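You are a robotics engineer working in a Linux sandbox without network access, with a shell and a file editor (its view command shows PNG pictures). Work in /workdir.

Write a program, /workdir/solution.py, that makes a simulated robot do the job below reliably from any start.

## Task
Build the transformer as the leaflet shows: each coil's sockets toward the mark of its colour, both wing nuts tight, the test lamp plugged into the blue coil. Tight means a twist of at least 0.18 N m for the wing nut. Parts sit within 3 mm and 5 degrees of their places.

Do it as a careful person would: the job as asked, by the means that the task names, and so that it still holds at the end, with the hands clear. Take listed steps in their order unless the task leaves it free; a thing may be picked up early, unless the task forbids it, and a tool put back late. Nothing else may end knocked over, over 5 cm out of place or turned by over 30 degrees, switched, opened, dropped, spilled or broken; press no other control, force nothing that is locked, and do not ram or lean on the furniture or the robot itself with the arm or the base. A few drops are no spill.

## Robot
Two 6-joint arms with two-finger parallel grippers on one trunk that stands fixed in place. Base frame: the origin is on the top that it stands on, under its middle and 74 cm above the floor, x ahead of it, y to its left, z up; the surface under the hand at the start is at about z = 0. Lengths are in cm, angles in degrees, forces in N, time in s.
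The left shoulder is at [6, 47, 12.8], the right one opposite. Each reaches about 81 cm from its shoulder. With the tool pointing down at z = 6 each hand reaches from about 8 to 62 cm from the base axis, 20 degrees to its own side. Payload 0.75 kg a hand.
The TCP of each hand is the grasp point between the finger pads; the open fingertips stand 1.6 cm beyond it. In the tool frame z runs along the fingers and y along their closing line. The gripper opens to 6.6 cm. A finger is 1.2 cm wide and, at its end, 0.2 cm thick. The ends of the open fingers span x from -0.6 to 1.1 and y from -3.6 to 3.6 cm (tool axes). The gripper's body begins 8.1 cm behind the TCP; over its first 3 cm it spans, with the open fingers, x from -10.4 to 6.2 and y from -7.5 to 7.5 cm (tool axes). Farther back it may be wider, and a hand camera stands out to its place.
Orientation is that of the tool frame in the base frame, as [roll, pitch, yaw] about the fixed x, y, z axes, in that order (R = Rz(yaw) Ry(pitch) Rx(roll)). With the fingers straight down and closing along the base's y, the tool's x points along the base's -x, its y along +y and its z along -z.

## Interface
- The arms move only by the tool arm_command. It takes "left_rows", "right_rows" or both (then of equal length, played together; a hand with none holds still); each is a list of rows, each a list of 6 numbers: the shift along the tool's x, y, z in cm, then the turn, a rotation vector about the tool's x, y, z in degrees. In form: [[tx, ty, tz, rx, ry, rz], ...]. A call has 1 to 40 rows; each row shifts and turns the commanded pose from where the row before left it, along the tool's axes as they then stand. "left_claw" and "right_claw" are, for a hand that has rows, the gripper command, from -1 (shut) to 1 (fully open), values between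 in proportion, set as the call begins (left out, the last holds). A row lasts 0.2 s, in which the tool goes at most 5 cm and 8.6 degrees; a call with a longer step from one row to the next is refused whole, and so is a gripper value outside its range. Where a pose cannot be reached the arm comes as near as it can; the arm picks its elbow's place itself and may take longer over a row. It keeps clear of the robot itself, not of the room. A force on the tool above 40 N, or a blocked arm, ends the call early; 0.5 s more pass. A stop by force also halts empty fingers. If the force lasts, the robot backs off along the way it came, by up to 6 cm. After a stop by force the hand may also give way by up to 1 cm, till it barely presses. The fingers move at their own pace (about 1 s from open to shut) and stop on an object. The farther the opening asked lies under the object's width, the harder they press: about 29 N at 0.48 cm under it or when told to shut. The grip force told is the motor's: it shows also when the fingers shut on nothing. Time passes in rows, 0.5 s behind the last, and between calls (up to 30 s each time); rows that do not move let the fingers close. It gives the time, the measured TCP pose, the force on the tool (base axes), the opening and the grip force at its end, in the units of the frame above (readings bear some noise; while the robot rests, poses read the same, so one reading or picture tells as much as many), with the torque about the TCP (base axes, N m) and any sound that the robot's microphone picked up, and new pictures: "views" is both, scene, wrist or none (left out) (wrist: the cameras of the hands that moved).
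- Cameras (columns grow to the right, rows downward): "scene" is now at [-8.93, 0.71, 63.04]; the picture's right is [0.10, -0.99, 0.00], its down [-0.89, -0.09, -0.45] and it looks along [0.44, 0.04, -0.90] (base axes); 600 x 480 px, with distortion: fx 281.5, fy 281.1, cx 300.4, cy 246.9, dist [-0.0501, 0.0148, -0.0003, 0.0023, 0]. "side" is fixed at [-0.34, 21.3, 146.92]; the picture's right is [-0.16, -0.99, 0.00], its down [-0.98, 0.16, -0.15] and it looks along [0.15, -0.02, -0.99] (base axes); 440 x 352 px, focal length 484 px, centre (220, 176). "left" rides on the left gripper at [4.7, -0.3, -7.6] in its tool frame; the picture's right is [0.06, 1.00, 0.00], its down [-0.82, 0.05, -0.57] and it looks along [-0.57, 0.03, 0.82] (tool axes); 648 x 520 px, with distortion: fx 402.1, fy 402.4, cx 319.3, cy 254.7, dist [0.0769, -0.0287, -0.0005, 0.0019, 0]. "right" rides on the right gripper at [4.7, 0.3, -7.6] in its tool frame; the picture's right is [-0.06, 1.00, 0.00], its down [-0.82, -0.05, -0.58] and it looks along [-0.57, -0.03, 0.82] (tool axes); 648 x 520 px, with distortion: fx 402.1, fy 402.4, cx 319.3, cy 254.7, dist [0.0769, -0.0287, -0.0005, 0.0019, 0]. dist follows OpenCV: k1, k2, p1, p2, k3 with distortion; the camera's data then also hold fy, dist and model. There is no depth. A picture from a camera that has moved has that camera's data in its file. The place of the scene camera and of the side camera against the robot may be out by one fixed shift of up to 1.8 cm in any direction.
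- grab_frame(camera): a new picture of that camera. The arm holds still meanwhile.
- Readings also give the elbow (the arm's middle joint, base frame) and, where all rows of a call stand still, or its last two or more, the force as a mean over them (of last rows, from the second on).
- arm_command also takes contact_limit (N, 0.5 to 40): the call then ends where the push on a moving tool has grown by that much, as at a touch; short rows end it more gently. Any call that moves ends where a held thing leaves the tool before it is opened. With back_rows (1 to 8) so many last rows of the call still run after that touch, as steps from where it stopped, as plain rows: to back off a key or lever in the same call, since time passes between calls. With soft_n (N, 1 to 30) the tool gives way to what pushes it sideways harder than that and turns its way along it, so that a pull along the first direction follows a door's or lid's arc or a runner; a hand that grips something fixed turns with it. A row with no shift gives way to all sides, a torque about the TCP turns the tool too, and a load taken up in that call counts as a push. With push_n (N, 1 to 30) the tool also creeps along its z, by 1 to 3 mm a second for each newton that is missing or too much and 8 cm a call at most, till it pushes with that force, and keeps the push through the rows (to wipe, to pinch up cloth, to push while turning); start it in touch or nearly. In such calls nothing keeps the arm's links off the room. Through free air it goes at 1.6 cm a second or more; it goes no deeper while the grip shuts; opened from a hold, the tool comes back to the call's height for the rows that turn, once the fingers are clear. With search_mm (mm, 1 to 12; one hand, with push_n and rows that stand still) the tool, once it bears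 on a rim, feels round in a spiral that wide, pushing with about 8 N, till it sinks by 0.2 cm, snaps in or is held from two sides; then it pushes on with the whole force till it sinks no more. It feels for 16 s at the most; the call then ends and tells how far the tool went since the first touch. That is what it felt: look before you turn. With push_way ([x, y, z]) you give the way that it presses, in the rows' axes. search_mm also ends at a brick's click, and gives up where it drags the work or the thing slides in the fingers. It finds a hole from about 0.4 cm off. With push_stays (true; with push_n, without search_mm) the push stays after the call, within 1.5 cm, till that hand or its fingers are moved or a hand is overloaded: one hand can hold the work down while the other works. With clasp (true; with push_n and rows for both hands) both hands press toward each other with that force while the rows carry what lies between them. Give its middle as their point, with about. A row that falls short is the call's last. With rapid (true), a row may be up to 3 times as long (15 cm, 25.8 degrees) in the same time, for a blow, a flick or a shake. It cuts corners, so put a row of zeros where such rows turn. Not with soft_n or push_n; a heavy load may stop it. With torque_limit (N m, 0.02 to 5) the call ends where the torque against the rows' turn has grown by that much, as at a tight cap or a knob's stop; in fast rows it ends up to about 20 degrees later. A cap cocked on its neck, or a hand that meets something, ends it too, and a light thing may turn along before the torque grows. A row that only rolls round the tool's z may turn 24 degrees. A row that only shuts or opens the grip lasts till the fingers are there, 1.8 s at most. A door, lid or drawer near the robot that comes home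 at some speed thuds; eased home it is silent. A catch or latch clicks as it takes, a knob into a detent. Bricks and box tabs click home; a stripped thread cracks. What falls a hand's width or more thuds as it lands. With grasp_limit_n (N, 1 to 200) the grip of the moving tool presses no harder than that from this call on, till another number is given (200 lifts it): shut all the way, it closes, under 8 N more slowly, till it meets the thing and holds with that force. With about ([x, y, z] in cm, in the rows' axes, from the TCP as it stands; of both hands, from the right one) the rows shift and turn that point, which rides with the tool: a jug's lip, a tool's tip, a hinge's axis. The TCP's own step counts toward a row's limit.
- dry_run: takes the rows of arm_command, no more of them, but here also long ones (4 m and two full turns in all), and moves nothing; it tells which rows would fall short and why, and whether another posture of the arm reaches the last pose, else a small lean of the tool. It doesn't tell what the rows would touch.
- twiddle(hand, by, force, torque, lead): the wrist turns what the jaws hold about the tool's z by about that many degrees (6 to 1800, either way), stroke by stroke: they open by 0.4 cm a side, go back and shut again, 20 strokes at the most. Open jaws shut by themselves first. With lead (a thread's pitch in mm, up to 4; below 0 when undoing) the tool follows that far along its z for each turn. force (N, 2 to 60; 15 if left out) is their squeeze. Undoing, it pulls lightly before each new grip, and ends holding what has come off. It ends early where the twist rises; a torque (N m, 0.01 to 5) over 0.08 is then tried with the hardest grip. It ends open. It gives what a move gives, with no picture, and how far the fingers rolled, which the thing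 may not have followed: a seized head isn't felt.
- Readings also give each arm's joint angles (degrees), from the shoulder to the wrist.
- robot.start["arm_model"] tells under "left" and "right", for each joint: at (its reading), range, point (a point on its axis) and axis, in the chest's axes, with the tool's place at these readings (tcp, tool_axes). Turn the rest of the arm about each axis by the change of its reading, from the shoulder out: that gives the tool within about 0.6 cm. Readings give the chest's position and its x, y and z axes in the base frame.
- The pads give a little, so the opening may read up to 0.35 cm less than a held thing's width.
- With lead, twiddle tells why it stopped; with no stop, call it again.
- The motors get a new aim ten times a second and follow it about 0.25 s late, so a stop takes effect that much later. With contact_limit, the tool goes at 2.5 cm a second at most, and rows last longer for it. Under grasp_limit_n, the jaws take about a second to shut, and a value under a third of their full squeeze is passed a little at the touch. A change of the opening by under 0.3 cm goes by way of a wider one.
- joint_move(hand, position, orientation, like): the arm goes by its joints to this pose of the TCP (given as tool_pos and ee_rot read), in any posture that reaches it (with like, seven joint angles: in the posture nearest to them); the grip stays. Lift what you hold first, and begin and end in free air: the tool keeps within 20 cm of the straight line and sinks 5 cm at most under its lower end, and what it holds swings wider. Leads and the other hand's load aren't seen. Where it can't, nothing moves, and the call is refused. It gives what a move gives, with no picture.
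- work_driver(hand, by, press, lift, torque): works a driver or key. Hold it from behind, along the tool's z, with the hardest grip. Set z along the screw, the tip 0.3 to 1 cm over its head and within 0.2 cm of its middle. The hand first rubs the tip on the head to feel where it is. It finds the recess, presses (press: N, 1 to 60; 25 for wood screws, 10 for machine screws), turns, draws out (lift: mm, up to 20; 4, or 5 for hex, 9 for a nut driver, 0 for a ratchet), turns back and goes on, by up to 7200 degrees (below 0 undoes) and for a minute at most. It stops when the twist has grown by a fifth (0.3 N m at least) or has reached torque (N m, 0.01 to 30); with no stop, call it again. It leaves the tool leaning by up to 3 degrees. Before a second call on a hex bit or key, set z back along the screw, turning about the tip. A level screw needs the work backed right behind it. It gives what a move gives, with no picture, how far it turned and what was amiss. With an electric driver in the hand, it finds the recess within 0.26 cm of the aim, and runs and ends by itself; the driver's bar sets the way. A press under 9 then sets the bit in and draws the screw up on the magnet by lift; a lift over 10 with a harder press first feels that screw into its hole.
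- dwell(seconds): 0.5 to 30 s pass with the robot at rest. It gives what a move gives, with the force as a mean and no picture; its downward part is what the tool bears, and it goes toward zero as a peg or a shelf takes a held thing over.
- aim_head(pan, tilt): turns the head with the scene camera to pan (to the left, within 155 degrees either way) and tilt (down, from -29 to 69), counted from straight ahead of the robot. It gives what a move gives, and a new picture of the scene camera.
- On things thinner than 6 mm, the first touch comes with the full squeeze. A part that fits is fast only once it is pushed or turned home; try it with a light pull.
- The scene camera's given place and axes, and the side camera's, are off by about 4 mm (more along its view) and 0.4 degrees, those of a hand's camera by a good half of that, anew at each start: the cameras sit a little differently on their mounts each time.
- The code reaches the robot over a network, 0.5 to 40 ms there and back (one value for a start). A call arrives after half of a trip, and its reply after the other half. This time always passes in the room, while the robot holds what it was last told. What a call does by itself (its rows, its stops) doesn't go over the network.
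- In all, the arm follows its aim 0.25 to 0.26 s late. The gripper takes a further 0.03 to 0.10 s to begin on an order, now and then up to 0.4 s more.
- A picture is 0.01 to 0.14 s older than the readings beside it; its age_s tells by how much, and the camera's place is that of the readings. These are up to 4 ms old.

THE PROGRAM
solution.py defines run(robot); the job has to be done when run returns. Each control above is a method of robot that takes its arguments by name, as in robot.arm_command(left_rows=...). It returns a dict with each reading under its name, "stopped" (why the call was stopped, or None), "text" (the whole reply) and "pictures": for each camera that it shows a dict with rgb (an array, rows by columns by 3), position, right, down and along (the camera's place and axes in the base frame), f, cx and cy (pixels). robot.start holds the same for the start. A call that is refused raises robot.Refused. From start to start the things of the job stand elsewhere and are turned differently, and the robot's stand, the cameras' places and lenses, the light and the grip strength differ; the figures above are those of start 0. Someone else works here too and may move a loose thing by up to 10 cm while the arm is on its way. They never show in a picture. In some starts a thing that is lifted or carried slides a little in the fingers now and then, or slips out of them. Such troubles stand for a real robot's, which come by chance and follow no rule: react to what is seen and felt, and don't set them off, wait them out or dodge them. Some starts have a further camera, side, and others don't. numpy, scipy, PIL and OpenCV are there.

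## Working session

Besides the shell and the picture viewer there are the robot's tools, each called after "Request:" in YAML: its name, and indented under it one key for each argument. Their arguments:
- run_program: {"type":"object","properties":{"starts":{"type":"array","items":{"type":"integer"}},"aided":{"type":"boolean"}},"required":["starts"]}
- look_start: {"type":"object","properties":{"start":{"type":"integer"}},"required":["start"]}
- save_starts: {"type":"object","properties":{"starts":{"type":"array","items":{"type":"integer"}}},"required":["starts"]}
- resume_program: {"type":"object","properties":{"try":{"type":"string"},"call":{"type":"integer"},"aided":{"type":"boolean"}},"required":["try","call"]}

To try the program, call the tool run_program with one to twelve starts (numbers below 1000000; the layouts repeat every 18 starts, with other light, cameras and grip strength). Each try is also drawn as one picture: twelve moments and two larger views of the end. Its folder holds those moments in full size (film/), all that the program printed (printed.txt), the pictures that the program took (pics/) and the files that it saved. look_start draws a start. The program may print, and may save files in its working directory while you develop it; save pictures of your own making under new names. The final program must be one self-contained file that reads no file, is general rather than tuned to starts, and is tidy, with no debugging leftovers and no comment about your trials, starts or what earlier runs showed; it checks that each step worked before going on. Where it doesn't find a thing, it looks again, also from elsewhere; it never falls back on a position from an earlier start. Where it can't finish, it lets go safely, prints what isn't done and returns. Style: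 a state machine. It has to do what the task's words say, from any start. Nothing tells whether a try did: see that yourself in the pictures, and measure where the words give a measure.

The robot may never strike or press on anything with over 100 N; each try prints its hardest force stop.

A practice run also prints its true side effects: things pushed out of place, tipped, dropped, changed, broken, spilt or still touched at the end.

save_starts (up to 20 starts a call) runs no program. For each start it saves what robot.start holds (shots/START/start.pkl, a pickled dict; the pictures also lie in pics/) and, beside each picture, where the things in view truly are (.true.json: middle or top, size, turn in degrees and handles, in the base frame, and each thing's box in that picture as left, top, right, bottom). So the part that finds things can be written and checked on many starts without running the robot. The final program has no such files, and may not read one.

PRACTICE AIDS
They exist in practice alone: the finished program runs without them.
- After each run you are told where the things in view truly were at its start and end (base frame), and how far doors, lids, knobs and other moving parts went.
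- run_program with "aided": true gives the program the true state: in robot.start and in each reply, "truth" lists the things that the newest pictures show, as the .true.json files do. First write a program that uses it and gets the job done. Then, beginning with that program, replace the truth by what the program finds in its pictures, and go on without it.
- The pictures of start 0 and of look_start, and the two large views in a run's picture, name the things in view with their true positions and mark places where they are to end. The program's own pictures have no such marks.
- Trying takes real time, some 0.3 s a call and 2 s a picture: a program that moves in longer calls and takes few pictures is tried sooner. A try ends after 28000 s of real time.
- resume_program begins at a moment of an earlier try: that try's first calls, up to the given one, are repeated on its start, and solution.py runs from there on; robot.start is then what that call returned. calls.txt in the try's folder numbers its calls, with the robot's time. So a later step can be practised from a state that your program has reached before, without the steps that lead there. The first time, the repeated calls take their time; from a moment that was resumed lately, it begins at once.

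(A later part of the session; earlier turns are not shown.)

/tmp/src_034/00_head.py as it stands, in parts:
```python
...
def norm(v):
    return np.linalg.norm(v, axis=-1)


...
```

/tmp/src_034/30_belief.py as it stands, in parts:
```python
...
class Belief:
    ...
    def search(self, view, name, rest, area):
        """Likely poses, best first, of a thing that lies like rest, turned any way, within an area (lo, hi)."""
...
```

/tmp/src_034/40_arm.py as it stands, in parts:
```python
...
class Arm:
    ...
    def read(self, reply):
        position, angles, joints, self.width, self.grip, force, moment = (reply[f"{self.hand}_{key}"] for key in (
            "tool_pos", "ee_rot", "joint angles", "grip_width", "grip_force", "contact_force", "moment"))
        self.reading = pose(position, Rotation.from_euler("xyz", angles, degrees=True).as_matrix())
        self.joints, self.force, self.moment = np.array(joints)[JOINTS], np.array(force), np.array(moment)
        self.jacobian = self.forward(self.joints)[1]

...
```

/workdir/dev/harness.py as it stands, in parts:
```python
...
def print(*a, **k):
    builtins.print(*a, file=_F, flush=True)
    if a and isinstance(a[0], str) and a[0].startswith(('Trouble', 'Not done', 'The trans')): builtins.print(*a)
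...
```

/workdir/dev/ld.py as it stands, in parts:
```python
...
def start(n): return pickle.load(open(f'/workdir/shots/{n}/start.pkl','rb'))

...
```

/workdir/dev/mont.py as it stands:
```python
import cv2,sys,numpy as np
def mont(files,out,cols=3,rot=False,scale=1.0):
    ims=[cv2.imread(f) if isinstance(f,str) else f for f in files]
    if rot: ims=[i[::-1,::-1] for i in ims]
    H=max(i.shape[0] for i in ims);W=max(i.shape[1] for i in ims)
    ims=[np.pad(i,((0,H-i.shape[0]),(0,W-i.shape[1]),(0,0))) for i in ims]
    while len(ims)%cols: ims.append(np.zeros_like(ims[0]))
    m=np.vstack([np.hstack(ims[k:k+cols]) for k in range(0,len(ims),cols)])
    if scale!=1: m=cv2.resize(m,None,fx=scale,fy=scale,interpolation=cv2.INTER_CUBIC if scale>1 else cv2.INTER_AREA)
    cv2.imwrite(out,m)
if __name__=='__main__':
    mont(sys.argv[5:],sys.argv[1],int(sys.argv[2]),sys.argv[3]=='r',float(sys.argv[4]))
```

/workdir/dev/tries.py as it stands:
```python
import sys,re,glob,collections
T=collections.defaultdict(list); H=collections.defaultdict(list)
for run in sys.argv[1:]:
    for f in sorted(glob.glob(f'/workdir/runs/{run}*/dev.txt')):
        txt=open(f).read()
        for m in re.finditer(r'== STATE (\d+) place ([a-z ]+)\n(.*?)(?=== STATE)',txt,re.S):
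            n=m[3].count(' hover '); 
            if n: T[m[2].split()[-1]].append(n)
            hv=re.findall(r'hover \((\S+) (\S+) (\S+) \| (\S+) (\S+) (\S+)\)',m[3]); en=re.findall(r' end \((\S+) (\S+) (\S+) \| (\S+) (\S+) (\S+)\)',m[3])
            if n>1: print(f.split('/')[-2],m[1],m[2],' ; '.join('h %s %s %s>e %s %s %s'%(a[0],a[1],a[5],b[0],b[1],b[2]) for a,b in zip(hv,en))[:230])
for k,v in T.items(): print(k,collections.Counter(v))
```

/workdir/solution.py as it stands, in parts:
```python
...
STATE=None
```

```bash
cd /workdir; cat > dev/troubles.py <<'E'
import sys,re,glob,pickle,numpy as np
for run in sys.argv[1:]:
    for f in sorted(glob.glob(f'/workdir/runs/{run}*/dev.txt')):
        L=open(f).read().split('\n'); tag=f.split('/')[-2]
        for i,l in enumerate(L):
            if l.startswith('Trouble'):
                name=l.split(':')[0][15:]; look=[x for x in L[:i] if ' look ' in x][-1]; m=re.search(r'#(\d+)',look); fit=re.search(name+r' [0-9.]+/\d+',look)
                tr=[re.sub(r'.*?\[','[',x,1)[:32] for x in L[i:i+4] if 'TRUE' in x and 'stand' not in x]
                cand=[x for x in L[i:i+40] if 'cand '+name in x]
                print(tag,'#'+m[1],l[15:75],'|',fit and fit[0],'|',*tr,'|',cand[-1][len(name)+10:][:45] if cand else '')
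        F=[(np.linalg.norm(eval(m[2])),m[1]) for m in re.finditer(r'#(\d+) \d+s arm_com \w p\[.*?\] F(\[.*?\])','\n'.join(L))]
        if max(F)[0]>24: print(tag,'   peak force %.0f at #%s'%max(F))
E
python dev/troubles.py 033 034; python dev/tries.py 033 034 | tail -6
```

```text
033_start21 #99 blue coil: the left arm was stopped: stopped in row 9 (left  | None | [25.0, 12.5, 3.1] -95.0 0 [1.0,  |  left 0.86 (25.98 12.34 1.01 | -0.0 0.0 -4.9)
033_start23 #184 clamp bar: the clamp bar has slipped. | None | [30.2, -22.5, 2.2] -90.0 0 [1.8, |  left 0.65 (30.56 -22.51 1.80 | -0.0 -0.0 0.7
033_start23 #202 clamp bar: the right arm was stopped: stopped in row 10 (rig | None | [29.4, -18.6, 2.8] -86.0 4 [1.8, |  right 0.47 (29.77 -18.52 2.42 | 3.8 -1.3 4.4
033_start23 #287 first nut: the first nut isn't on its stud. | first nut 0.56/76 | [20.9, -16.0, 2.0] -160.0 0 [1.0 [26.6, -9.8, 13.8] -18.0 0 [12.8 |  right 0.55 (26.81 -9.75 12.74 | -0.3 -0.2 72
033_start25 #53 red coil: the left arm was stopped: stopped in row 5 (left h | red coil 0.74/110 | [24.4, 22.8, 3.1] -82.0 0 [1.0,  |  left 1.06 (32.44 20.94 0.97 | -0.0 0.0 9.5) 
033_start25 #67 red coil: the red coil isn't where it was. | red coil 0.16/128 | [28.2, 21.6, 3.1] -82.0 0 [1.0,  |  left 1.06 (32.44 20.94 0.97 | -0.0 0.0 9.5) 
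033_start55 #82 blue coil: the blue coil isn't where it was. | blue coil 0.10/131 | [33.4, 19.7, 3.1] -97.0 0 [1.0,  |  left 0.89 (34.62 19.41 1.03 | 0.0 0.0 -6.9) 
033_start73 #54 red coil: the left arm was stopped: stopped in row 5 (left h | red coil 0.74/110 | [24.4, 27.7, 3.1] -82.0 0 [1.0,  |  left 0.90 (25.68 27.73 1.02 | -0.0 -0.1 8.2)
034_start28 #126 yoke: the yoke isn't where it was. | yoke 0.29/67 | [37.2, -24.7, 2.0] -3.0 0 [1.0,  |  left 0.60 (38.05 -24.66 1.01 | -0.0 0.0 87.2
034_start30 #51 red coil: the left arm was stopped: stopped in row 5 (left h | red coil 0.75/110 | [24.5, 22.7, 3.1] -82.0 0 [1.0,  |  left 0.90 (26.15 22.95 1.02 | -0.0 -0.0 7.6)
034_start33 #84 core: the core isn't where it was. | core 0.50/77 | [27.6, -2.1, 6.6] 90.0 17 [2.9,  |  right 0.52 (26.54 -2.12 3.06 | 0.5 17.3 0.1)
034_start33 #307 first nut: the first nut isn't where it was. | first nut 0.10/66 | [38.9, -3.1, 2.0] 144.0 0 [1.0,  [23.3, -21.3, 2.0] -160.0 0 [1.0 |  right 0.45 (39.27 -7.04 0.93 | -0.3 1.9 57.1
034_start72 #131 yoke: the yoke isn't where it was. | yoke 0.30/67 | [32.1, -19.7, 2.0] -6.0 0 [1.0,  |  left 0.76 (31.65 -20.12 1.01 | -0.0 0.0 83.2
034_start90 #198 first nut: the first nut isn't where it was. | first nut 0.20/49 | [17.6, -12.5, 2.0] -153.0 1 [1.0 [18.3, -16.2, 2.0] -160.0 0 [1.0 |  right 0.54 (18.79 -13.95 0.92 | -0.9 0.7 123
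034_start91 #129 yoke: the yoke isn't where it was. | yoke 0.23/78 | [37.6, -19.6, 2.0] -4.0 0 [1.0,  |  left 0.87 (37.30 -19.88 1.01 | -0.0 0.0 86.1
core Counter({1: 22, 2: 2, 3: 1})
coil Counter({1: 46, 2: 2})
yoke Counter({1: 24})
bar Counter({1: 24})
nut Counter({1: 44, 2: 4})
lamp Counter({1: 23, 2: 1})/workdir/dev/troubles.py:8: DeprecationWarning: 'count' is passed as positional argument
  tr=[re.sub(r'.*?\[','[',x,1)[:32] for x in L[i:i+4] if 'TRUE' in x and 'stand' not in x]
```

```bash
cd /workdir; awk '/STATE [0-9]+ pick core/{p=1} /confirm core/{p=0} p' runs/034_start33/dev.txt | sed -E 's/arm_com //; s/ M\[[^]]*\]//; s/(lamp holder|red coil|blue coil|clamp bar|yoke|lamp|first nut|second nut) [0-9.]+\/[0-9]+ //g' | grep -v "support\|TRUE core stand" | cut -c1-150 | head -190
```

```text
== STATE 9 pick core
  #10 61s r p[29.01, -36.51, 24.06] F[5.1, 1.7, 1.7] w6.59 g0 
  #11 64s l p[35.53, 16.16, 11.63] F[-3.8, 4.8, -1.2] w6.59 g0 
     widened left ['stand'] [0.62 0.64]
  #12 look left stand 0.85/12 core 0.84/105
  #13 66s l p[35.56, 15.99, 9.49] F[1.4, -0.5, 2.2] w3.60 g0 
  #14 look left core 0.83/104
  #15 69s l p[35.57, 15.98, 7.19] F[0.0, -0.7, 3.2] w3.60 g0 
  #16 look left core 0.84/77
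  #17 71s l p[35.59, 16.1, 6.77] F[1.5, -1.9, 2.0] w3.60 g0 
  #18 72s l p[35.57, 16.1, 6.75] F[0.2, 1.2, 3.7] w1.98 g27 
  #19 74s l p[35.38, 16.16, 8.07] F[1.1, -1.4, -9.0] w1.98 g27 
     held {'core': array([ 0.88, 60.1 ])}
  #20 look left | core (-0.06 -3.68 5.74 | 179.7 -0.7 -0.1)
== STATE 20 carry core
   TRUE iron core [35.4, 19.6, 5.9] -90.0 1 [2.3, 9.6]
== STATE 20 place core
  #21 82s l p[26.84, 2.18, 11.83] F[0.8, -0.5, -2.5] w1.98 g27 
     held {'core': array([ 0.76, 60.1 ])}
  #22 look left stand 0.76/60 | core (-0.05 -3.69 5.77 | 179.8 -0.7 -0.1)
  #23 84s l p[26.64, 2.27, 10.72] F[2.2, -6.8, -3.6] w1.98 g27 
  #24 85s l p[26.69, 2.15, 10.71] F[0.8, -1.3, -4.5] w1.98 g27 
  #25 86s l p[26.69, 2.14, 10.71] F[-0.3, -0.3, -5.6] w1.98 g27 
  #26 87s l p[26.68, 2.14, 10.71] F[-1.4, 1.3, -6.3] w1.98 g27 
  #27 88s l p[26.54, 2.08, 10.73] F[-1.0, 1.8, -7.3] w1.98 g27 
     held {'core': array([ 0.66, 60.1 ])}
  #28 look left stand 0.74/53 | core (-0.04 -3.68 5.77 | 179.7 -0.6 -0.2)
  #29 90s l p[26.53, 2.09, 10.76] F[-3.3, 7.6, -7.3] w1.98 g27 
  #30 90s l p[26.54, 2.08, 10.77] F[-2.8, 7.3, -6.9] w1.98 g27 
  #31 91s l p[26.69, 2.16, 10.76] F[-1.2, 3.8, -5.8] w1.98 g26 
  #32 92s l p[26.73, 2.05, 10.74] F[0.4, -1.2, -3.7] w1.98 g27 
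  #33 93s l p[26.65, 2.06, 10.76] F[-2.6, 6.2, -6.1] w1.98 g27 
     hover (-0.02 0.03 2.24 | -0.2 -0.1 -0.2) [0.05 0.05 0.06 0.21 0.25 0.18]
  #34 94s l p[26.72, 2.0, 10.45] F[-4.0, 10.8, -2.5] w1.98 g27 
     level (-0.09 0.07 1.91 | -0.4 -0.1 -0.2)
  #35 95s l p[26.76, 2.07, 10.33] F[2.8, -4.0, 3.4] w1.98 g27 
     level (-0.13 0.03 1.82 | -0.1 0.0 -0.4)
  #36 96s l p[26.78, 2.08, 10.3] F[-5.0, 12.6, 1.7] w1.98 g27 
     level (-0.12 0.01 1.78 | -0.1 -0.3 -0.3)
  #37 97s l p[26.88, 2.28, 9.82] F[1.3, 3.3, 7.7] w2.02 g28 
     level (-0.20 -0.20 1.29 | -0.2 -0.4 -0.5)
  #38 98s l p[26.99, 2.35, 9.71] F[-5.2, 16.5, 5.4] w2.03 g27 
     level (-0.26 -0.27 1.18 | -0.1 -0.8 -0.7)
  #39 99s l p[27.07, 2.36, 9.68] F[-6.1, 16.6, 5.2] w2.03 g27 
     level (-0.28 -0.27 1.16 | 0.0 -1.3 -0.9)
  #40 100s l p[27.16, 2.48, 9.28] F[0.3, 7.7, 12.4] w2.10 g26 
     level (-0.47 -0.40 0.75 | -0.2 -0.3 -0.9)
  #41 102s l p[27.21, 2.48, 9.29] F[-2.5, 10.5, 9.9] w2.08 g27 
     level (-0.43 -0.36 0.79 | 0.3 -1.3 -0.7)
  #42 103s l p[27.11, 2.52, 9.23] F[-1.0, 8.5, 15.3] w2.06 g27 
     level (-0.47 -0.35 0.77 | 0.7 0.2 -0.8)
     widened left ['core'] [0.42 0.4  0.36 0.53]
     held {'core': array([ 0.64, 48.6 ])}
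  #43 look left stand 0.74/51 | core (-0.15 -3.68 6.20 | -179.5 -15.3 -0.8)
     end (-0.53 -0.35 0.38 | 1.6 14.9 0.2)
  #44 look scene stand 0.70/267 | core (-0.15 -3.68 6.20 | -179.5 -15.4 -0.8)
     afar (0.54 0.35 0.38 | 1.5 14.9 -179.9) [0.02 0.02 0.05]
  #45 look right stand 0.72/248 | core (-0.15 -3.68 6.20 | -179.5 -15.3 -0.8)
     afar (0.53 0.35 0.38 | 1.6 14.9 -179.8) [0.02 0.02 0.05]
  #46 107s l p[28.34, 1.82, 11.26] F[-6.7, 9.7, -7.0] w1.98 g27 
  #47 108s l p[28.33, 1.82, 11.25] F[-0.5, 1.2, -3.7] w1.98 g27 
  #48 108s l p[28.22, 1.81, 11.23] F[-2.0, 2.8, -4.5] w1.98 g27 
     widened left ['core'] [0.48 0.49 0.46 0.45]
     held {'core': array([ 0.54, 47.6 ])}
  #49 look left stand 0.64/109 | core (-0.07 -3.68 6.13 | -179.7 -15.3 -0.5)
  #50 111s l p[28.2, 1.92, 10.47] F[7.8, -13.1, -4.8] w1.98 g27 
  #51 112s l p[28.12, 1.91, 10.52] F[4.5, -6.4, -8.7] w1.98 g27 
  #52 114s l p[28.16, 2.01, 10.85] F[5.9, -9.4, -7.8] w1.98 g28 
  #53 114s l p[28.18, 1.95, 11.07] F[5.9, -9.0, -7.6] w1.98 g27 
  #54 115s l p[28.19, 1.94, 11.11] F[2.2, -3.0, -8.9] w1.98 g27 
  #55 116s l p[28.16, 2.0, 11.12] F[1.8, -1.1, -8.3] w1.98 g27 
     hover (0.04 -0.11 2.22 | -0.5 -0.0 -0.3) [0.06 0.06 0.07 0.26 0.22 0.18]
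  #56 117s l p[28.24, 1.88, 10.92] F[7.6, -11.7, -4.7] w1.98 g28 
     level (-0.07 0.07 2.04 | -0.0 0.3 -0.3)
  #57 118s l p[28.22, 1.87, 10.73] F[-1.3, 1.9, -3.6] w1.98 g26 
     level (-0.04 0.06 1.85 | -0.1 0.2 -0.3)
  #58 119s l p[28.29, 1.85, 10.64] F[0.8, 1.5, -0.4] w1.98 g27 
     level (-0.11 0.08 1.76 | -0.0 0.3 -0.6)
  #59 120s l p[28.31, 1.85, 10.63] F[2.3, -1.9, 1.9] w1.98 g27 
     level (-0.12 0.09 1.76 | 0.0 0.3 -0.7)
  #60 121s l p[28.44, 2.07, 10.14] F[5.2, -3.6, 5.9] w2.00 g27 
     level (-0.20 -0.13 1.28 | 0.2 0.1 -1.1)
  #61 122s l p[28.51, 2.08, 10.18] F[-0.3, 4.7, 4.4] w1.98 g27 
     level (-0.22 -0.11 1.35 | 0.6 -0.4 -1.0)
  #62 123s l p[28.65, 2.11, 10.07] F[-5.3, 14.3, 3.9] w1.98 g27 
     level (-0.27 -0.11 1.28 | 1.0 -1.2 -1.3)
     held {'core': array([ 0.58, 47.6 ])}
  #63 look left stand 0.67/113 | core (-0.01 -3.68 6.05 | -179.5 -15.4 -0.0)
     end (-0.20 -0.11 1.37 | 1.4 -1.1 -1.6)
  #64 look scene stand 0.67/301 | core (-0.01 -3.68 6.05 | -179.5 -15.4 -0.0)
     afar (0.21 0.11 1.37 | 1.4 -1.1 178.4) [0.02 0.02 0.04]
  #65 look right stand 0.66/272 | core (-0.01 -3.68 6.05 | -179.5 -15.4 -0.0)
     afar (0.20 0.11 1.37 | 1.4 -1.1 178.4) [0.02 0.02 0.04]
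  #66 127s l p[28.28, 1.95, 11.29] F[2.0, -2.9, -9.6] w1.98 g27 
  #67 128s l p[28.35, 1.96, 11.05] F[-7.1, 10.9, -7.3] w1.98 g27 
     held {'core': array([ 0.59, 47.6 ])}
  #68 look left stand 0.66/116 | core (-0.03 -3.69 6.07 | -179.4 -15.4 -0.1)
  #69 130s l p[28.39, 1.97, 11.13] F[-5.7, 9.4, -7.8] w1.98 g27 
  #70 131s l p[28.3, 1.93, 11.16] F[-0.3, 1.0, -5.2] w1.98 g27 
     hover (-0.09 -0.03 2.30 | -0.0 -0.2 0.2) [0.03 0.04 0.05 0.23 0.18 0.15]
  #71 132s l p[28.33, 1.87, 10.97] F[-5.2, 7.9, -6.2] w1.98 g27 
     level (0.01 0.03 2.11 | -0.0 -0.2 0.1)
  #72 133s l p[28.33, 1.86, 10.93] F[-3.8, 5.7, -5.4] w1.98 g27 
     level (-0.01 0.04 2.06 | -0.1 -0.2 0.3)
  #73 134s l p[28.37, 1.86, 10.38] F[2.5, -3.3, -3.7] w1.98 g27 
     level (-0.08 0.06 1.52 | 0.1 0.1 0.3)
  #74 135s l p[28.35, 1.9, 9.74] F[-6.1, 9.6, -6.0] w1.98 g27 
     level (-0.11 -0.03 0.86 | -0.2 -0.4 0.1)
  #75 136s l p[28.31, 1.85, 9.1] F[3.5, -4.8, -3.7] w1.98 g26 
     level (-0.05 0.05 0.25 | 0.0 -0.5 -0.1)
  #76 137s l p[28.28, 1.86, 8.97] F[-1.9, 4.6, -3.3] w1.98 g27 
     level (-0.01 0.04 0.12 | 0.0 -0.6 -0.1)
  #77 138s l p[28.28, 1.86, 8.95] F[-2.1, 3.7, -4.2] w1.98 g27 
     level (-0.01 0.04 0.10 | 0.0 -0.6 -0.1)
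  #78 139s l p[28.25, 1.93, 8.71] F[4.0, -4.1, 6.2] w1.98 g27 
     level (0.03 0.00 -0.12 | 0.4 -0.8 -0.0)
     held {'core': array([ 0.58, 47.6 ])}
  #79 look left stand 0.64/102 | core (-0.04 -3.69 6.08 | -179.1 -15.5 -0.1)
     end (0.05 0.01 -0.11 | 0.7 -0.8 0.1)
   TRUE iron core [27.6, -2.1, 6.6] 90.0 18 [2.9, 10.3]
== STATE 79 release core
  #80 142s l p[28.24, 1.92, 8.71] F[0.3, 0.2, -4.0] w1.98 g27 
  #81 143s l p[28.25, 1.91, 8.73] F[2.9, -3.6, -0.6] w2.69 g0 
  #82 145s l p[28.17, 1.81, 15.18] F[1.9, -2.2, -3.8] w2.69 g0 
  #83 146s l p[28.2, 1.77, 15.36] F[1.9, -3.1, -1.8] w6.58 g0 
  #84 look left stand 0.65/132 core 0.50/77
   TRUE iron core [27.6, -2.1, 6.6] 90.0 17 [2.9, 10.3]
Trouble at the core: the core isn't where it was.
   TRUE iron core [27.6, -2.1, 6.6] 90.0 17 [2.9, 10.3]
== STATE 84 recover core
  #85 148s l p[28.19, 1.76, 15.42] F[2.4, -2.9, -2.5] w6.58 g0 
  #86 150s l p[27.99, 1.73, 21.56] F[7.9, -12.3, 4.6] w6.58 g0 
== STATE 86 survey core
  #87 153s l p[28.31, 25.18, 24.45] F[4.5, -4.9, 3.3] w6.58 g0 
  #88 155s r p[28.75, -28.73, 23.63] F[-4.6, -3.0, -2.7] w6.59 g0 
  #91 look scene stand 0.66/334 second nut 0.43/76
  #91 look right stand 0.66/343 second nut 0.70/69
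  #91 look left stand 0.69/351 second nut 0.65/77
   TRUE iron core [27.6, -2.1, 6.6] 90.0 17 [2.9, 10.3]
     cand core left 0.25 (26.46 -2.19 3.16 | 0.1 16.9 -0.7) True
== STATE 91 examine core
  #92 183s l p[28.58, 32.82, 24.29] F[4.7, -3.2, 2.6] w6.58 g0 
  #93 186s r p[21.78, -9.37, 19.22] F[-3.0, -6.0, -2.6] w6.59 g0 
  #94 look right stand 0.63/320 clamp bar 0.73/36
   TRUE iron core [27.6, -2.1, 6.6] 90.0 17 [2.9, 10.3]
     closely [27.47 -2.2   6.49] 
     cand core right 0.52 (26.54 -2.12 3.06 | 0.5 17.3 0.1) False
== STATE 94 resume core
== STATE 94 choose core
     grasp right (0.11 -3.70 5.71 | 180.0 -10.0 180.0) 3.6 stand (0.00 0.00 0.00 | 0.0 0.0 0.0)
== STATE 94 pick core
  #95 191s r p[28.43, -5.42, 13.65] F[1.3, 1.6, 3.0] w6.59 g0 
  #96 look right stand 0.77/163 core 0.71/74
  #97 193s r p[28.18, -5.56, 10.99] F[5.8, 7.3, 1.5] w3.60 g0 
  #98 look right stand 0.72/102 core 0.73/65
  #99 195s r p[28.13, -5.59, 9.04] F[0.6, 1.9, 2.5] w3.60 g0 
     widened right ['stand'] [0.63 0.65]
  #100 look right stand 0.74/62 core 0.73/56
  #101 197s r p[28.1, -5.62, 8.45] F[3.4, 3.3, 2.4] w3.60 g0 
  #102 198s r p[28.19, -5.43, 8.73] F[-5.4, -7.3, -0.3] w3.60 g0 
  #103 199s r p[28.04, -5.58, 8.58] F[1.5, 2.9, 1.9] w3.60 g0 
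  #104 200s r p[28.03, -5.49, 8.56] F[-3.2, -2.8, 0.5] w1.98 g27 
  #105 202s r p[27.97, -5.46, 10.06] F[-3.2, -1.1, -9.5] w1.98 g27 
     held {'core': array([ 0.62, 34.6 ])}
  #106 look right stand 0.76/102 | core (-0.94 3.70 5.46 | 180.0 10.4 -179.8)
== STATE 106 carry core
   TRUE iron core [27.5, -2.1, 8.0] 90.0 17 [4.2, 11.8]
== STATE 106 place core
  #107 205s r p[26.32, -5.8, 10.97] F[3.0, 6.0, -5.7] w1.98 g27 
     held {'core': array([ 0.8, 34.6])}
  #108 look right stand 0.64/54 | core (-0.92 3.71 5.42 | -179.9 10.5 -179.7)
  #109 208s r p[26.46, -5.7, 10.36] F[6.2, 9.2, -2.9] w1.98 g27 
  #110 208s r p[26.5, -5.54, 10.35] F[4.0, 7.5, -6.4] w1.98 g27 
  #111 209s r p[26.5, -5.54, 10.37] F[3.3, 5.4, -8.0] w1.98 g27 
  #112 210s r p[26.51, -5.49, 10.48] F[3.7, 7.0, -8.7] w1.98 g27 
  #113 211s r p[26.55, -5.47, 10.67] F[4.8, 8.0, -7.6] w1.98 g28 
     held {'core': array([ 0.8, 34.6])}
  #114 look right stand 0.66/59 | core (-0.91 3.70 5.42 | 179.9 10.5 -179.7)
  #115 214s r p[26.44, -5.45, 10.78] F[3.2, 7.8, -5.9] w1.98 g27 
  #116 215s r p[26.39, -5.53, 10.79] F[-3.8, -3.6, -5.1] w1.98 g27 
  #117 216s r p[26.49, -5.57, 10.71] F[-2.5, -4.5, -4.9] w1.98 g27 
  #118 217s r p[26.4, -5.38, 10.72] F[0.4, 0.4, -4.7] w1.98 g27 
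  #119 218s r p[26.48, -5.46, 10.7] F[-0.1, -1.1, -5.5] w1.98 g27 
     hover (0.02 0.03 2.29 | -0.1 0.2 -0.1) [0.05 0.05 0.06 0.25 0.23 0.18]
  #120 219s r p[26.48, -5.46, 10.63] F[-1.7, -1.1, -3.6] w1.98 g27 
     level (0.01 0.03 2.22 | -0.1 0.2 0.1)
  #121 220s r p[26.48, -5.51, 9.84] F[2.5, 4.0, -3.3] w1.98 g27 
     level (0.03 0.01 1.45 | 0.2 -0.0 -0.1)
  #122 221s r p[26.5, -5.46, 9.55] F[-1.2, -1.2, -3.0] w1.98 g27 
     level (0.03 0.06 1.16 | 0.2 -0.0 0.3)
```

```bash
cd /workdir; python dev/mont.py /tmp/m.jpg 3 n 0.48 runs/034_start33/o00{22,28,43,49,79,84}l.jpg
```

```text
(no output)
```

View /tmp/m.jpg

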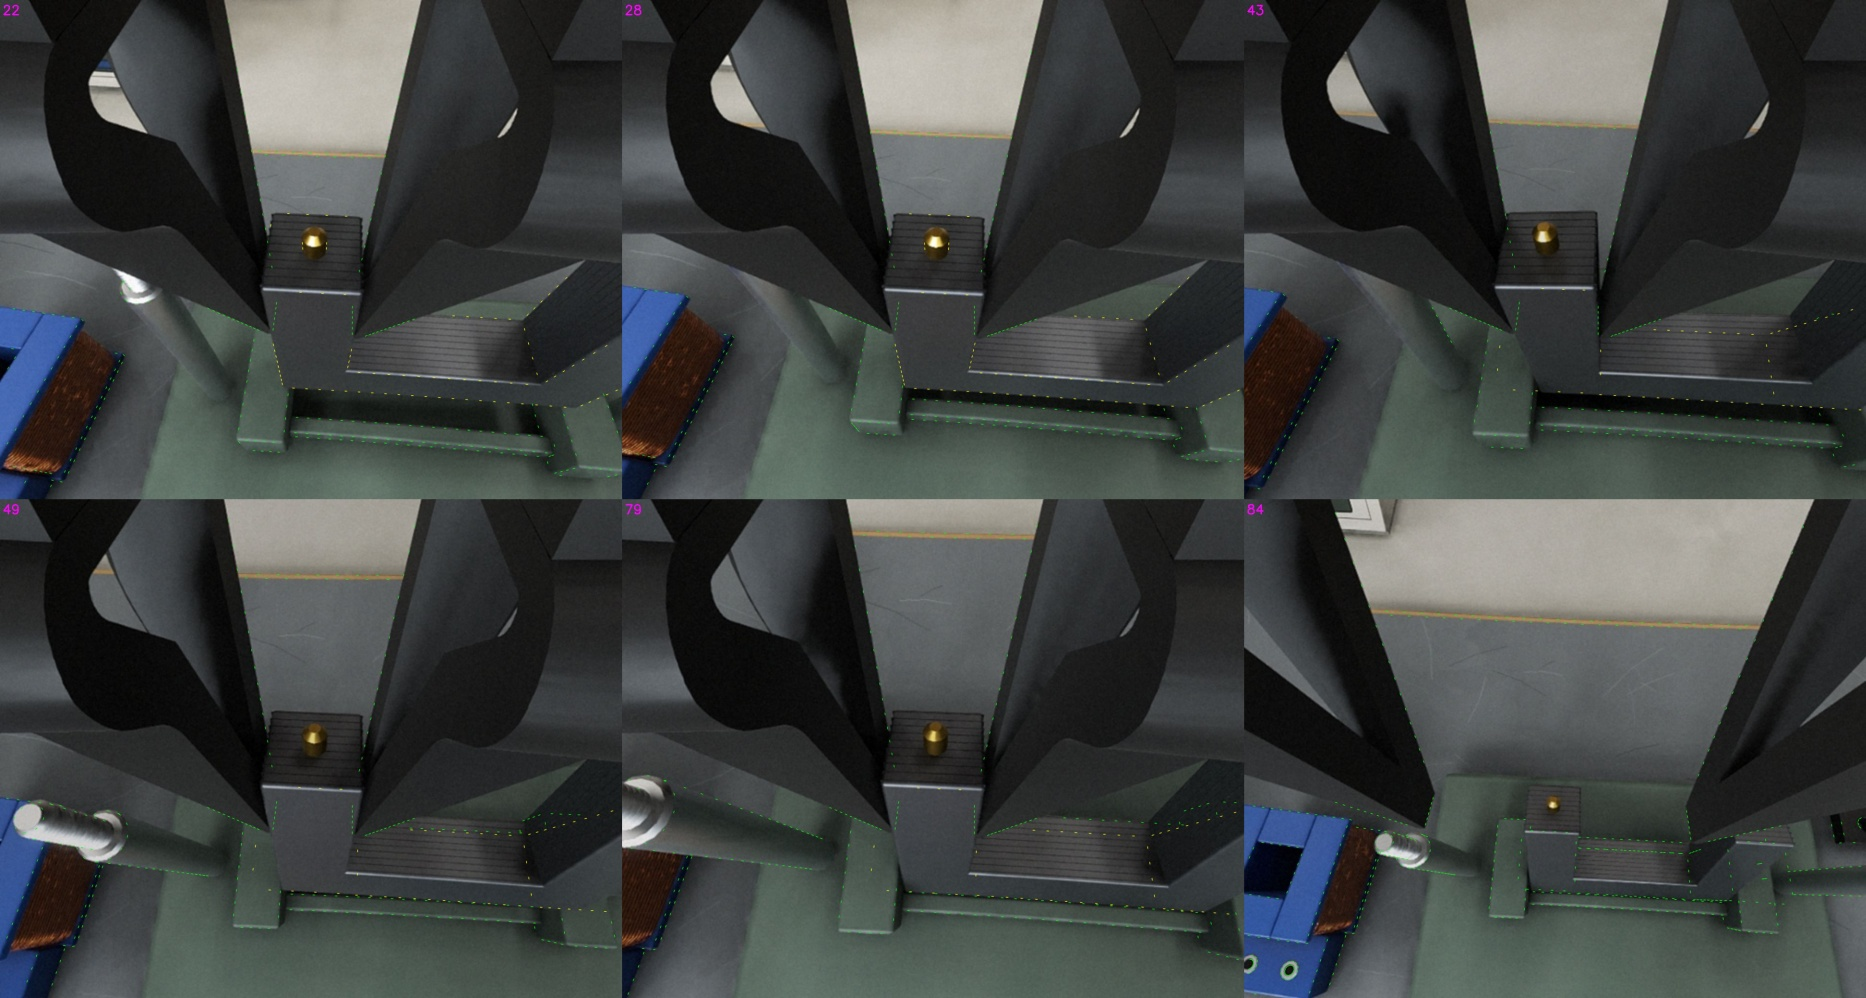

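```bash
cd /workdir; cat > /tmp/pry.py <<'E'
import re,glob,collections,numpy as np
R=collections.defaultdict(list)
for f in sorted(glob.glob('/workdir/runs/0[123][0-9]_*/dev.txt')):
    if f.split('/')[-2][:3] not in ('019','020','022','029','033','034'): continue
    txt=open(f).read()
    for m in re.finditer(r'== STATE (\d+) place ([a-z ]+)\n(.*?)(?=== STATE)',txt,re.S):
        body=m[3]
        for t in re.finditer(r' hover .*? end \(\S+ \S+ (\S+) ',body,re.S):
            w0=float(re.findall(r' w([0-9.]+) g',body[:t.start()])[-1]); ws=[float(x) for x in re.findall(r' w([0-9.]+) g',t[0])]
            k=m[2].split()[-1]; ok=float(t[1])<{'nut':.85,'lamp':.6}.get(k,.2)
            R[k,ok].append((round(max(ws)-w0,2),f.split('/')[-2]+'#'+m[1]))
for k in sorted(R): print(k,sorted(collections.Counter(x for x,_ in R[k]).items()),[t for x,t in R[k] if x>0.025][:9])
E
python /tmp/pry.py
```

```text
('bar', False) [(0.0, 1)] []
('bar', True) [(0.0, 42)] []
('coil', False) [(0.0, 16)] []
('coil', True) [(0.0, 84), (0.01, 2), (0.03, 1)] ['033_start25#86']
('core', False) [(0.0, 4), (0.01, 1), (0.02, 2), (0.04, 1), (0.12, 1)] ['019_start11#62', '034_start33#20']
('core', True) [(0.0, 45)] []
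('lamp', False) [(0.0, 3)] []
('lamp', True) [(0.0, 40), (0.02, 1)] []
('nut', False) [(0.0, 5)] []
('nut', True) [(0.0, 74), (0.01, 3), (0.02, 2), (0.03, 2)] ['033_start23#253', '034_start29#366']
('yoke', False) [(0.0, 11)] []
('yoke', True) [(0.0, 40), (0.01, 1)] []
```

```bash
cd /workdir; cat dev/slides.py | head -40; cat > /tmp/pry2.py <<'E'
import re,glob,collections
C=collections.Counter()
for f in sorted(glob.glob('/workdir/runs/03[34]_*/dev.txt')):
    txt=open(f).read()
    for m in re.finditer(r'== STATE (\d+) (plug|put_down) ([a-z ]+)\n(.*?)(square|=== STATE)',txt,re.S):
        w0=float(re.findall(r' w([0-9.]+) g',txt[:m.start()])[-1]); ws=[float(x) for x in re.findall(r' w([0-9.]+) g',m[4].split('== STATE')[0])]
        C[m[2],round(max(ws)-w0,2)]+=1
print(sorted(C.items()))
E
python /tmp/pry2.py; grep -h -A1 "widened \(left\|right\) \['\(core\|red\|blue\|yoke\|clamp\|first\|second\|lamp\)" runs/03[34]_*/dev.txt | grep -v "^--" | paste - - | cut -c1-140
```

```text
import re,sys,glob,numpy as np
for f in sorted(sum((glob.glob(f'/workdir/runs/{r}*/dev.txt') for r in sys.argv[1:]),[])):
    last=None; out=[]
    for l in open(f):
        if l.startswith('== STATE'):
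            s=l.split()[3]
            if s=='pick': last=None
        if l.lstrip().startswith('grasp'): pass
        m=re.match(r'\s+#(\d+) look \w+ .*\| ([a-z ]+) \((.*)\|(.*)\)',l)
        if m:
            p=np.array(list(map(float,(m[3]+m[4]).split())))
            if last is not None and last[0]==m[2]:
                d=p-last[1]; d[3:]=(d[3:]+180)%360-180
                if np.abs(d[:3]).max()>.13 or np.abs(d[3:]).max()>2.5: out.append('#%s %s %s %s'%(m[1],s,m[2],' '.join('%.1f'%x for x in d)))
            last=m[2],p
    print(f.split('/')[-2],'; '.join(out))
[(('put_down', -0.03), 1), (('put_down', 0.0), 23)]
     widened left ['red coil'] [0.53 0.68 0.67 0.65]	     held {'red coil': array([ 0.73, 97.6 ])}
     widened right ['first nut'] [0.76 0.77 0.75 0.73]	     held {'first nut': array([ 0.81, 49.5 ])}
     widened left ['first nut'] [0.78 0.82 0.78 0.78]	     held {'first nut': array([ 0.86, 49.  ])}
     widened left ['core'] [0.46 0.53 0.53 0.51]	     held {'core': array([ 0.61, 66.6 ])}
     widened right ['first nut'] [0.74 0.75 0.72 0.71]	     held {'first nut': array([ 0.79, 56.3 ])}
     widened left ['red coil'] [0.65 0.68 0.64 0.65]	     held {'red coil': array([ 0.73, 85.8 ])}
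     widened right ['clamp bar'] [0.4  0.54 0.58 0.55]	     held {'clamp bar': array([ 0.68, 31.  ])}
     widened right ['first nut'] [0.71 0.74 0.71 0.7 ]	     held {'first nut': array([ 0.79, 55.4 ])}
     widened left ['core'] [0.52 0.62 0.6  0.59]	     held {'core': array([ 0.68, 66.6 ])}
     widened left ['red coil'] [0.28 0.66 0.64 0.63]	     held {'red coil': array([ 0.71, 91.25])}
     widened right ['yoke'] [0.73 0.75 0.72 0.71]	     held {'yoke': array([ 0.79, 70.  ])}
     widened right ['second nut'] [0.72 0.73 0.7  0.69]	     held {'second nut': array([ 0.78, 55.3 ])}
     widened right ['yoke'] [0.67 0.73 0.61 0.61]	     held {'yoke': array([ 0.77, 70.  ])}
     widened left ['core'] [0.56 0.56 0.65 0.62]	     held {'core': array([ 0.74, 95.6 ])}
     widened left ['core'] [0.28 0.48 0.42 0.42]	     held {'core': array([ 0.54, 90.6 ])}
     widened right ['lamp'] [0.7  0.74 0.7  0.7 ]	     held {'lamp': array([ 0.78, 40.5 ])}
     widened right ['yoke'] [0.68 0.75 0.72 0.71]	     held {'yoke': array([ 0.79, 68.  ])}
     widened right ['second nut'] [0.74 0.75 0.72 0.72]	     held {'second nut': array([ 0.8, 55.3])}
     widened left ['core'] [0.42 0.4  0.36 0.53]	     held {'core': array([ 0.64, 48.6 ])}
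     widened left ['core'] [0.48 0.49 0.46 0.45]	     held {'core': array([ 0.54, 47.6 ])}
     widened left ['core'] [0.66 0.66 0.63 0.62]	     held {'core': array([ 0.71, 44.1 ])}
     widened right ['yoke'] [0.68 0.75 0.61 0.6 ]	     held {'yoke': array([ 0.79, 70.  ])}
     widened right ['lamp'] [0.84 0.85 0.82 0.81]	     held {'lamp': array([ 0.89, 39.8 ])}
     widened left ['red coil'] [0.7  0.73 0.7  0.69]	     held {'red coil': array([ 0.77, 98.6 ])}
     widened left ['blue coil'] [0.31 0.65 0.63 0.62]	     held {'blue coil': array([  0.71, 100.6 ])}
```

```bash
cd /workdir; for f in $(grep -l "widened \(left\|right\) \['core" runs/0{19,22,29,33,34}_*/dev.txt); do echo == $f; awk '/STATE [0-9]+ pick core/{p=1} /confirm core/{p=0} p' $f | grep -E "widened .*core|\| core|TRUE iron core|  end |released" | sed -E 's/look (left|right|scene).*\| core/\1/' | grep -v scene | cut -c1-90 | head -24; done 2>&1 | head -120
```

```text
== runs/019_start11/dev.txt
  #19 left (0.00 -3.68 5.73 | 179.7 -0.5 -0.1)
   TRUE iron core [35.4, 19.6, 6.1] -90.0 1 [2.5, 9.7]
   TRUE iron core [35.8, 17.4, 2.0] -72.0 90 [1.0, 3.0]
  #41 left (3.87 3.72 4.06 | -179.6 -50.1 179.5)
   TRUE iron core [36.1, 17.9, 3.1] -72.0 90 [2.0, 4.2]
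   TRUE iron core [36.5, 16.0, 2.0] -73.0 90 [1.0, 3.0]
  #62 left (3.88 -3.72 4.25 | 179.0 -49.7 -179.2)
   TRUE iron core [36.2, 16.4, 2.9] -73.0 90 [1.7, 4.2]
  #64 left (3.90 -3.71 4.22 | -180.0 -49.5 -179.9)
  #66 right (3.90 -3.71 4.22 | -180.0 -49.5 -179.9)
  #72 left (3.90 -3.70 4.22 | -179.8 -49.5 179.9)
     widened left ['core'] [0.64 0.7  0.67 0.67]
  #82 left (4.06 -3.70 4.01 | 179.8 -51.9 -179.5)
     end (-0.24 -0.07 0.77 | -0.0 1.5 -0.7)
  #84 right (4.06 -3.70 4.01 | 179.8 -51.9 -179.5)
  #89 left (4.07 -3.69 3.99 | -179.8 -52.0 -179.8)
     widened left ['core'] [0.41 0.43 0.44 0.38]
  #103 left (3.52 -3.69 3.80 | -179.9 -44.6 -179.1)
     end (0.48 0.09 1.98 | -0.4 -7.0 0.6)
  #105 right (3.52 -3.69 3.80 | -179.9 -44.6 -179.1)
     widened left ['core'] [0.29 0.63 0.62 0.61]
  #108 left (4.08 -3.71 4.00 | 179.6 -52.8 -179.1)
  #121 left (4.09 -3.72 4.04 | 179.4 -51.7 -179.3)
     end (0.17 0.02 -0.07 | -0.2 -0.2 -0.0)
== runs/019_start6/dev.txt
  #19 left (-0.07 -3.69 5.64 | -179.8 -0.3 -179.9)
   TRUE iron core [35.3, 19.7, 6.2] -90.0 1 [2.5, 9.8]
  #21 left (-0.07 -3.69 5.63 | -179.8 -0.4 -180.0)
  #26 left (-0.06 -3.69 5.63 | -179.8 -0.5 -179.9)
     widened left ['core'] [0.64 0.67 0.64 0.59]
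  #32 left (-0.03 -3.69 5.69 | -179.9 -1.4 -179.6)
     end (0.03 -0.08 -0.01 | -0.2 1.0 -0.3)
   TRUE iron core [26.6, -2.1, 6.4] -90.0 0 [2.8, 10.0]
     released (0.07 -0.06 -0.11 | -0.0 -0.1 -0.0)
   TRUE iron core [26.6, -2.1, 6.4] -90.0 0 [2.8, 10.0]
== runs/019_start9/dev.txt
  #19 left (-0.08 -3.70 5.79 | -179.9 0.7 -179.8)
   TRUE iron core [35.4, 19.7, 6.0] -90.0 2 [2.3, 9.7]
  #21 left (-0.07 -3.70 5.78 | -179.9 0.7 -179.8)
  #26 left (-0.07 -3.70 5.77 | -179.9 0.7 -179.9)
     widened left ['core'] [0.53 0.56 0.53 0.52]
  #37 left (0.10 -3.70 5.83 | -179.9 -1.9 -179.7)
     end (-0.27 -0.09 0.77 | -0.4 1.4 -0.8)
  #39 right (0.10 -3.70 5.83 | -179.9 -1.9 -179.7)
     widened left ['core'] [0.63 0.64 0.61 0.6 ]
  #43 left (0.01 -3.69 6.00 | -179.8 -0.4 -179.6)
  #55 left (0.00 -3.70 6.00 | -179.9 -0.3 -179.5)
     end (0.06 -0.01 -0.04 | 0.5 -1.0 -0.1)
   TRUE iron core [26.6, -2.0, 6.5] -90.0 1 [2.8, 10.2]
     released (0.01 -0.06 -0.10 | 0.1 -0.1 0.2)
   TRUE iron core [26.6, -2.1, 6.4] -90.0 0 [2.8, 10.0]
== runs/022_start1/dev.txt
  #18 left (0.12 -3.71 5.54 | 180.0 0.5 0.1)
   TRUE iron core [35.3, 24.6, 6.2] -90.0 1 [2.5, 9.9]
   TRUE iron core [35.3, 24.6, 4.6] -90.0 1 [1.0, 8.2]
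   TRUE iron core [35.3, 24.6, 4.6] -90.0 1 [1.0, 8.2]
     widened left ['core'] [0.54 0.5  0.68 0.65]
  #22 left (0.14 -3.66 7.39 | 179.5 1.2 0.0)
   TRUE iron core [35.5, 25.5, 4.7] -89.0 3 [1.0, 8.4]
     released (8.92 22.45 -1.75 | 0.1 0.1 -0.2)
  #39 left (-0.01 -3.69 5.68 | 179.8 -0.7 -0.2)
   TRUE iron core [35.1, 25.7, 6.4] -89.0 1 [2.8, 10.0]
  #41 left (-0.00 -3.70 5.72 | 179.9 -0.5 -0.3)
  #47 left (0.01 -3.69 5.74 | 179.8 -0.4 -0.3)
  #54 left (0.01 -3.71 5.75 | -179.9 -0.3 -0.1)
     end (0.00 0.07 0.05 | 0.1 -0.7 -0.3)
   TRUE iron core [26.6, 2.9, 6.4] 90.0 0 [2.8, 10.0]
     released (0.01 -0.07 -0.06 | 0.0 -0.1 -179.9)
   TRUE iron core [26.6, 2.9, 6.4] 90.0 0 [2.8, 10.0]
== runs/022_start6/dev.txt
  #19 left (-0.06 -3.70 5.64 | -180.0 -0.2 -179.8)
   TRUE iron core [35.2, 19.8, 5.9] -90.0 2 [2.2, 9.6]
     widened left ['core'] [0.4  0.56 0.53 0.52]
  #21 left (0.14 -3.69 6.28 | -179.8 -2.9 179.9)
  #27 left (0.15 -3.67 6.31 | -179.6 -3.0 179.9)
     widened left ['core'] [0.23 0.54 0.49 0.54]
  #39 left (0.86 -3.67 6.23 | -179.5 -11.0 -179.8)
     end (-0.33 -0.09 0.74 | -0.6 6.4 -0.6)
  #41 right (0.87 -3.66 6.23 | -179.5 -11.0 -179.8)
  #45 left (0.84 -3.66 6.24 | -179.5 -10.4 -179.8)
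  #54 left (0.86 -3.66 6.24 | -179.6 -10.8 -179.6)
     end (-0.02 -0.04 0.11 | 0.5 -0.3 0.2)
   TRUE iron core [26.6, -2.1, 6.5] -90.0 1 [2.8, 10.2]
     released (-0.01 -0.05 -0.08 | -0.0 0.2 0.5)
   TRUE iron core [26.6, -2.1, 6.4] -90.0 0 [2.8, 10.0]
== runs/029_start37/dev.txt
  #20 left (-0.00 -3.68 5.79 | 179.7 -0.0 0.0)
   TRUE iron core [35.4, 24.6, 6.2] -90.0 1 [2.6, 9.9]
     widened left ['core'] [0.51 0.6  0.57 0.56]
  #22 left (0.11 -3.66 6.29 | 179.4 1.2 -0.2)
  #28 left (0.12 -3.66 6.32 | 179.4 1.4 -0.2)
  #35 left (0.11 -3.65 6.35 | 179.4 1.4 0.1)
     end (-0.04 0.07 0.02 | 0.3 0.7 -0.5)
   TRUE iron core [26.6, 3.0, 6.4] 90.0 1 [2.8, 10.0]
     released (0.01 0.02 -0.08 | -0.6 -0.2 179.4)
   TRUE iron core [26.6, 3.0, 6.4] 90.0 0 [2.8, 10.0]
== runs/033_start21/dev.txt
  #20 left (-0.04 -3.70 5.72 | -179.9 -0.1 -179.9)
   TRUE iron core [35.3, 19.7, 6.0] -90.0 1 [2.3, 9.7]
     widened left ['core'] [0.46 0.53 0.53 0.51]
  #22 left (0.06 -3.70 6.52 | 179.8 -1.6 -179.6)
  #28 left (0.08 -3.71 6.54 | 179.9 -1.8 -179.7)
  #42 left (0.09 -3.71 6.57 | 179.9 -1.9 -179.6)
     end (0.05 -0.04 -0.04 | 0.3 0.4 -0.2)
   TRUE iron core [26.6, -2.0, 6.5] -90.0 1 [2.8, 10.2]
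     released (0.04 0.02 -0.06 | 0.6 -0.0 0.2)
   TRUE iron core [26.6, -2.0, 6.4] -90.0 0 [2.8, 10.0]
== runs/033_start25/dev.txt
  #21 left (-0.09 -3.72 5.69 | 179.9 0.8 -179.9)
   TRUE iron core [35.1, 19.8, 5.9] -90.0 2 [2.2, 9.6]
     widened left ['core'] [0.52 0.62 0.6  0.59]
  #23 left (0.02 -3.69 6.25 | -179.7 -1.0 179.8)
  #29 left (0.02 -3.67 6.28 | -179.6 -1.2 179.9)
  #42 left (0.03 -3.67 6.31 | -179.6 -1.5 180.0)
     end (0.02 0.01 0.02 | 0.4 -0.8 -0.2)
   TRUE iron core [26.5, -2.0, 6.5] -90.0 1 [2.8, 10.1]
     released (-0.01 0.01 -0.07 | 0.3 -0.2 0.1)
   TRUE iron core [26.6, -2.0, 6.4] -90.0 0 [2.8, 10.0]
== runs/034_start109/dev.txt
```

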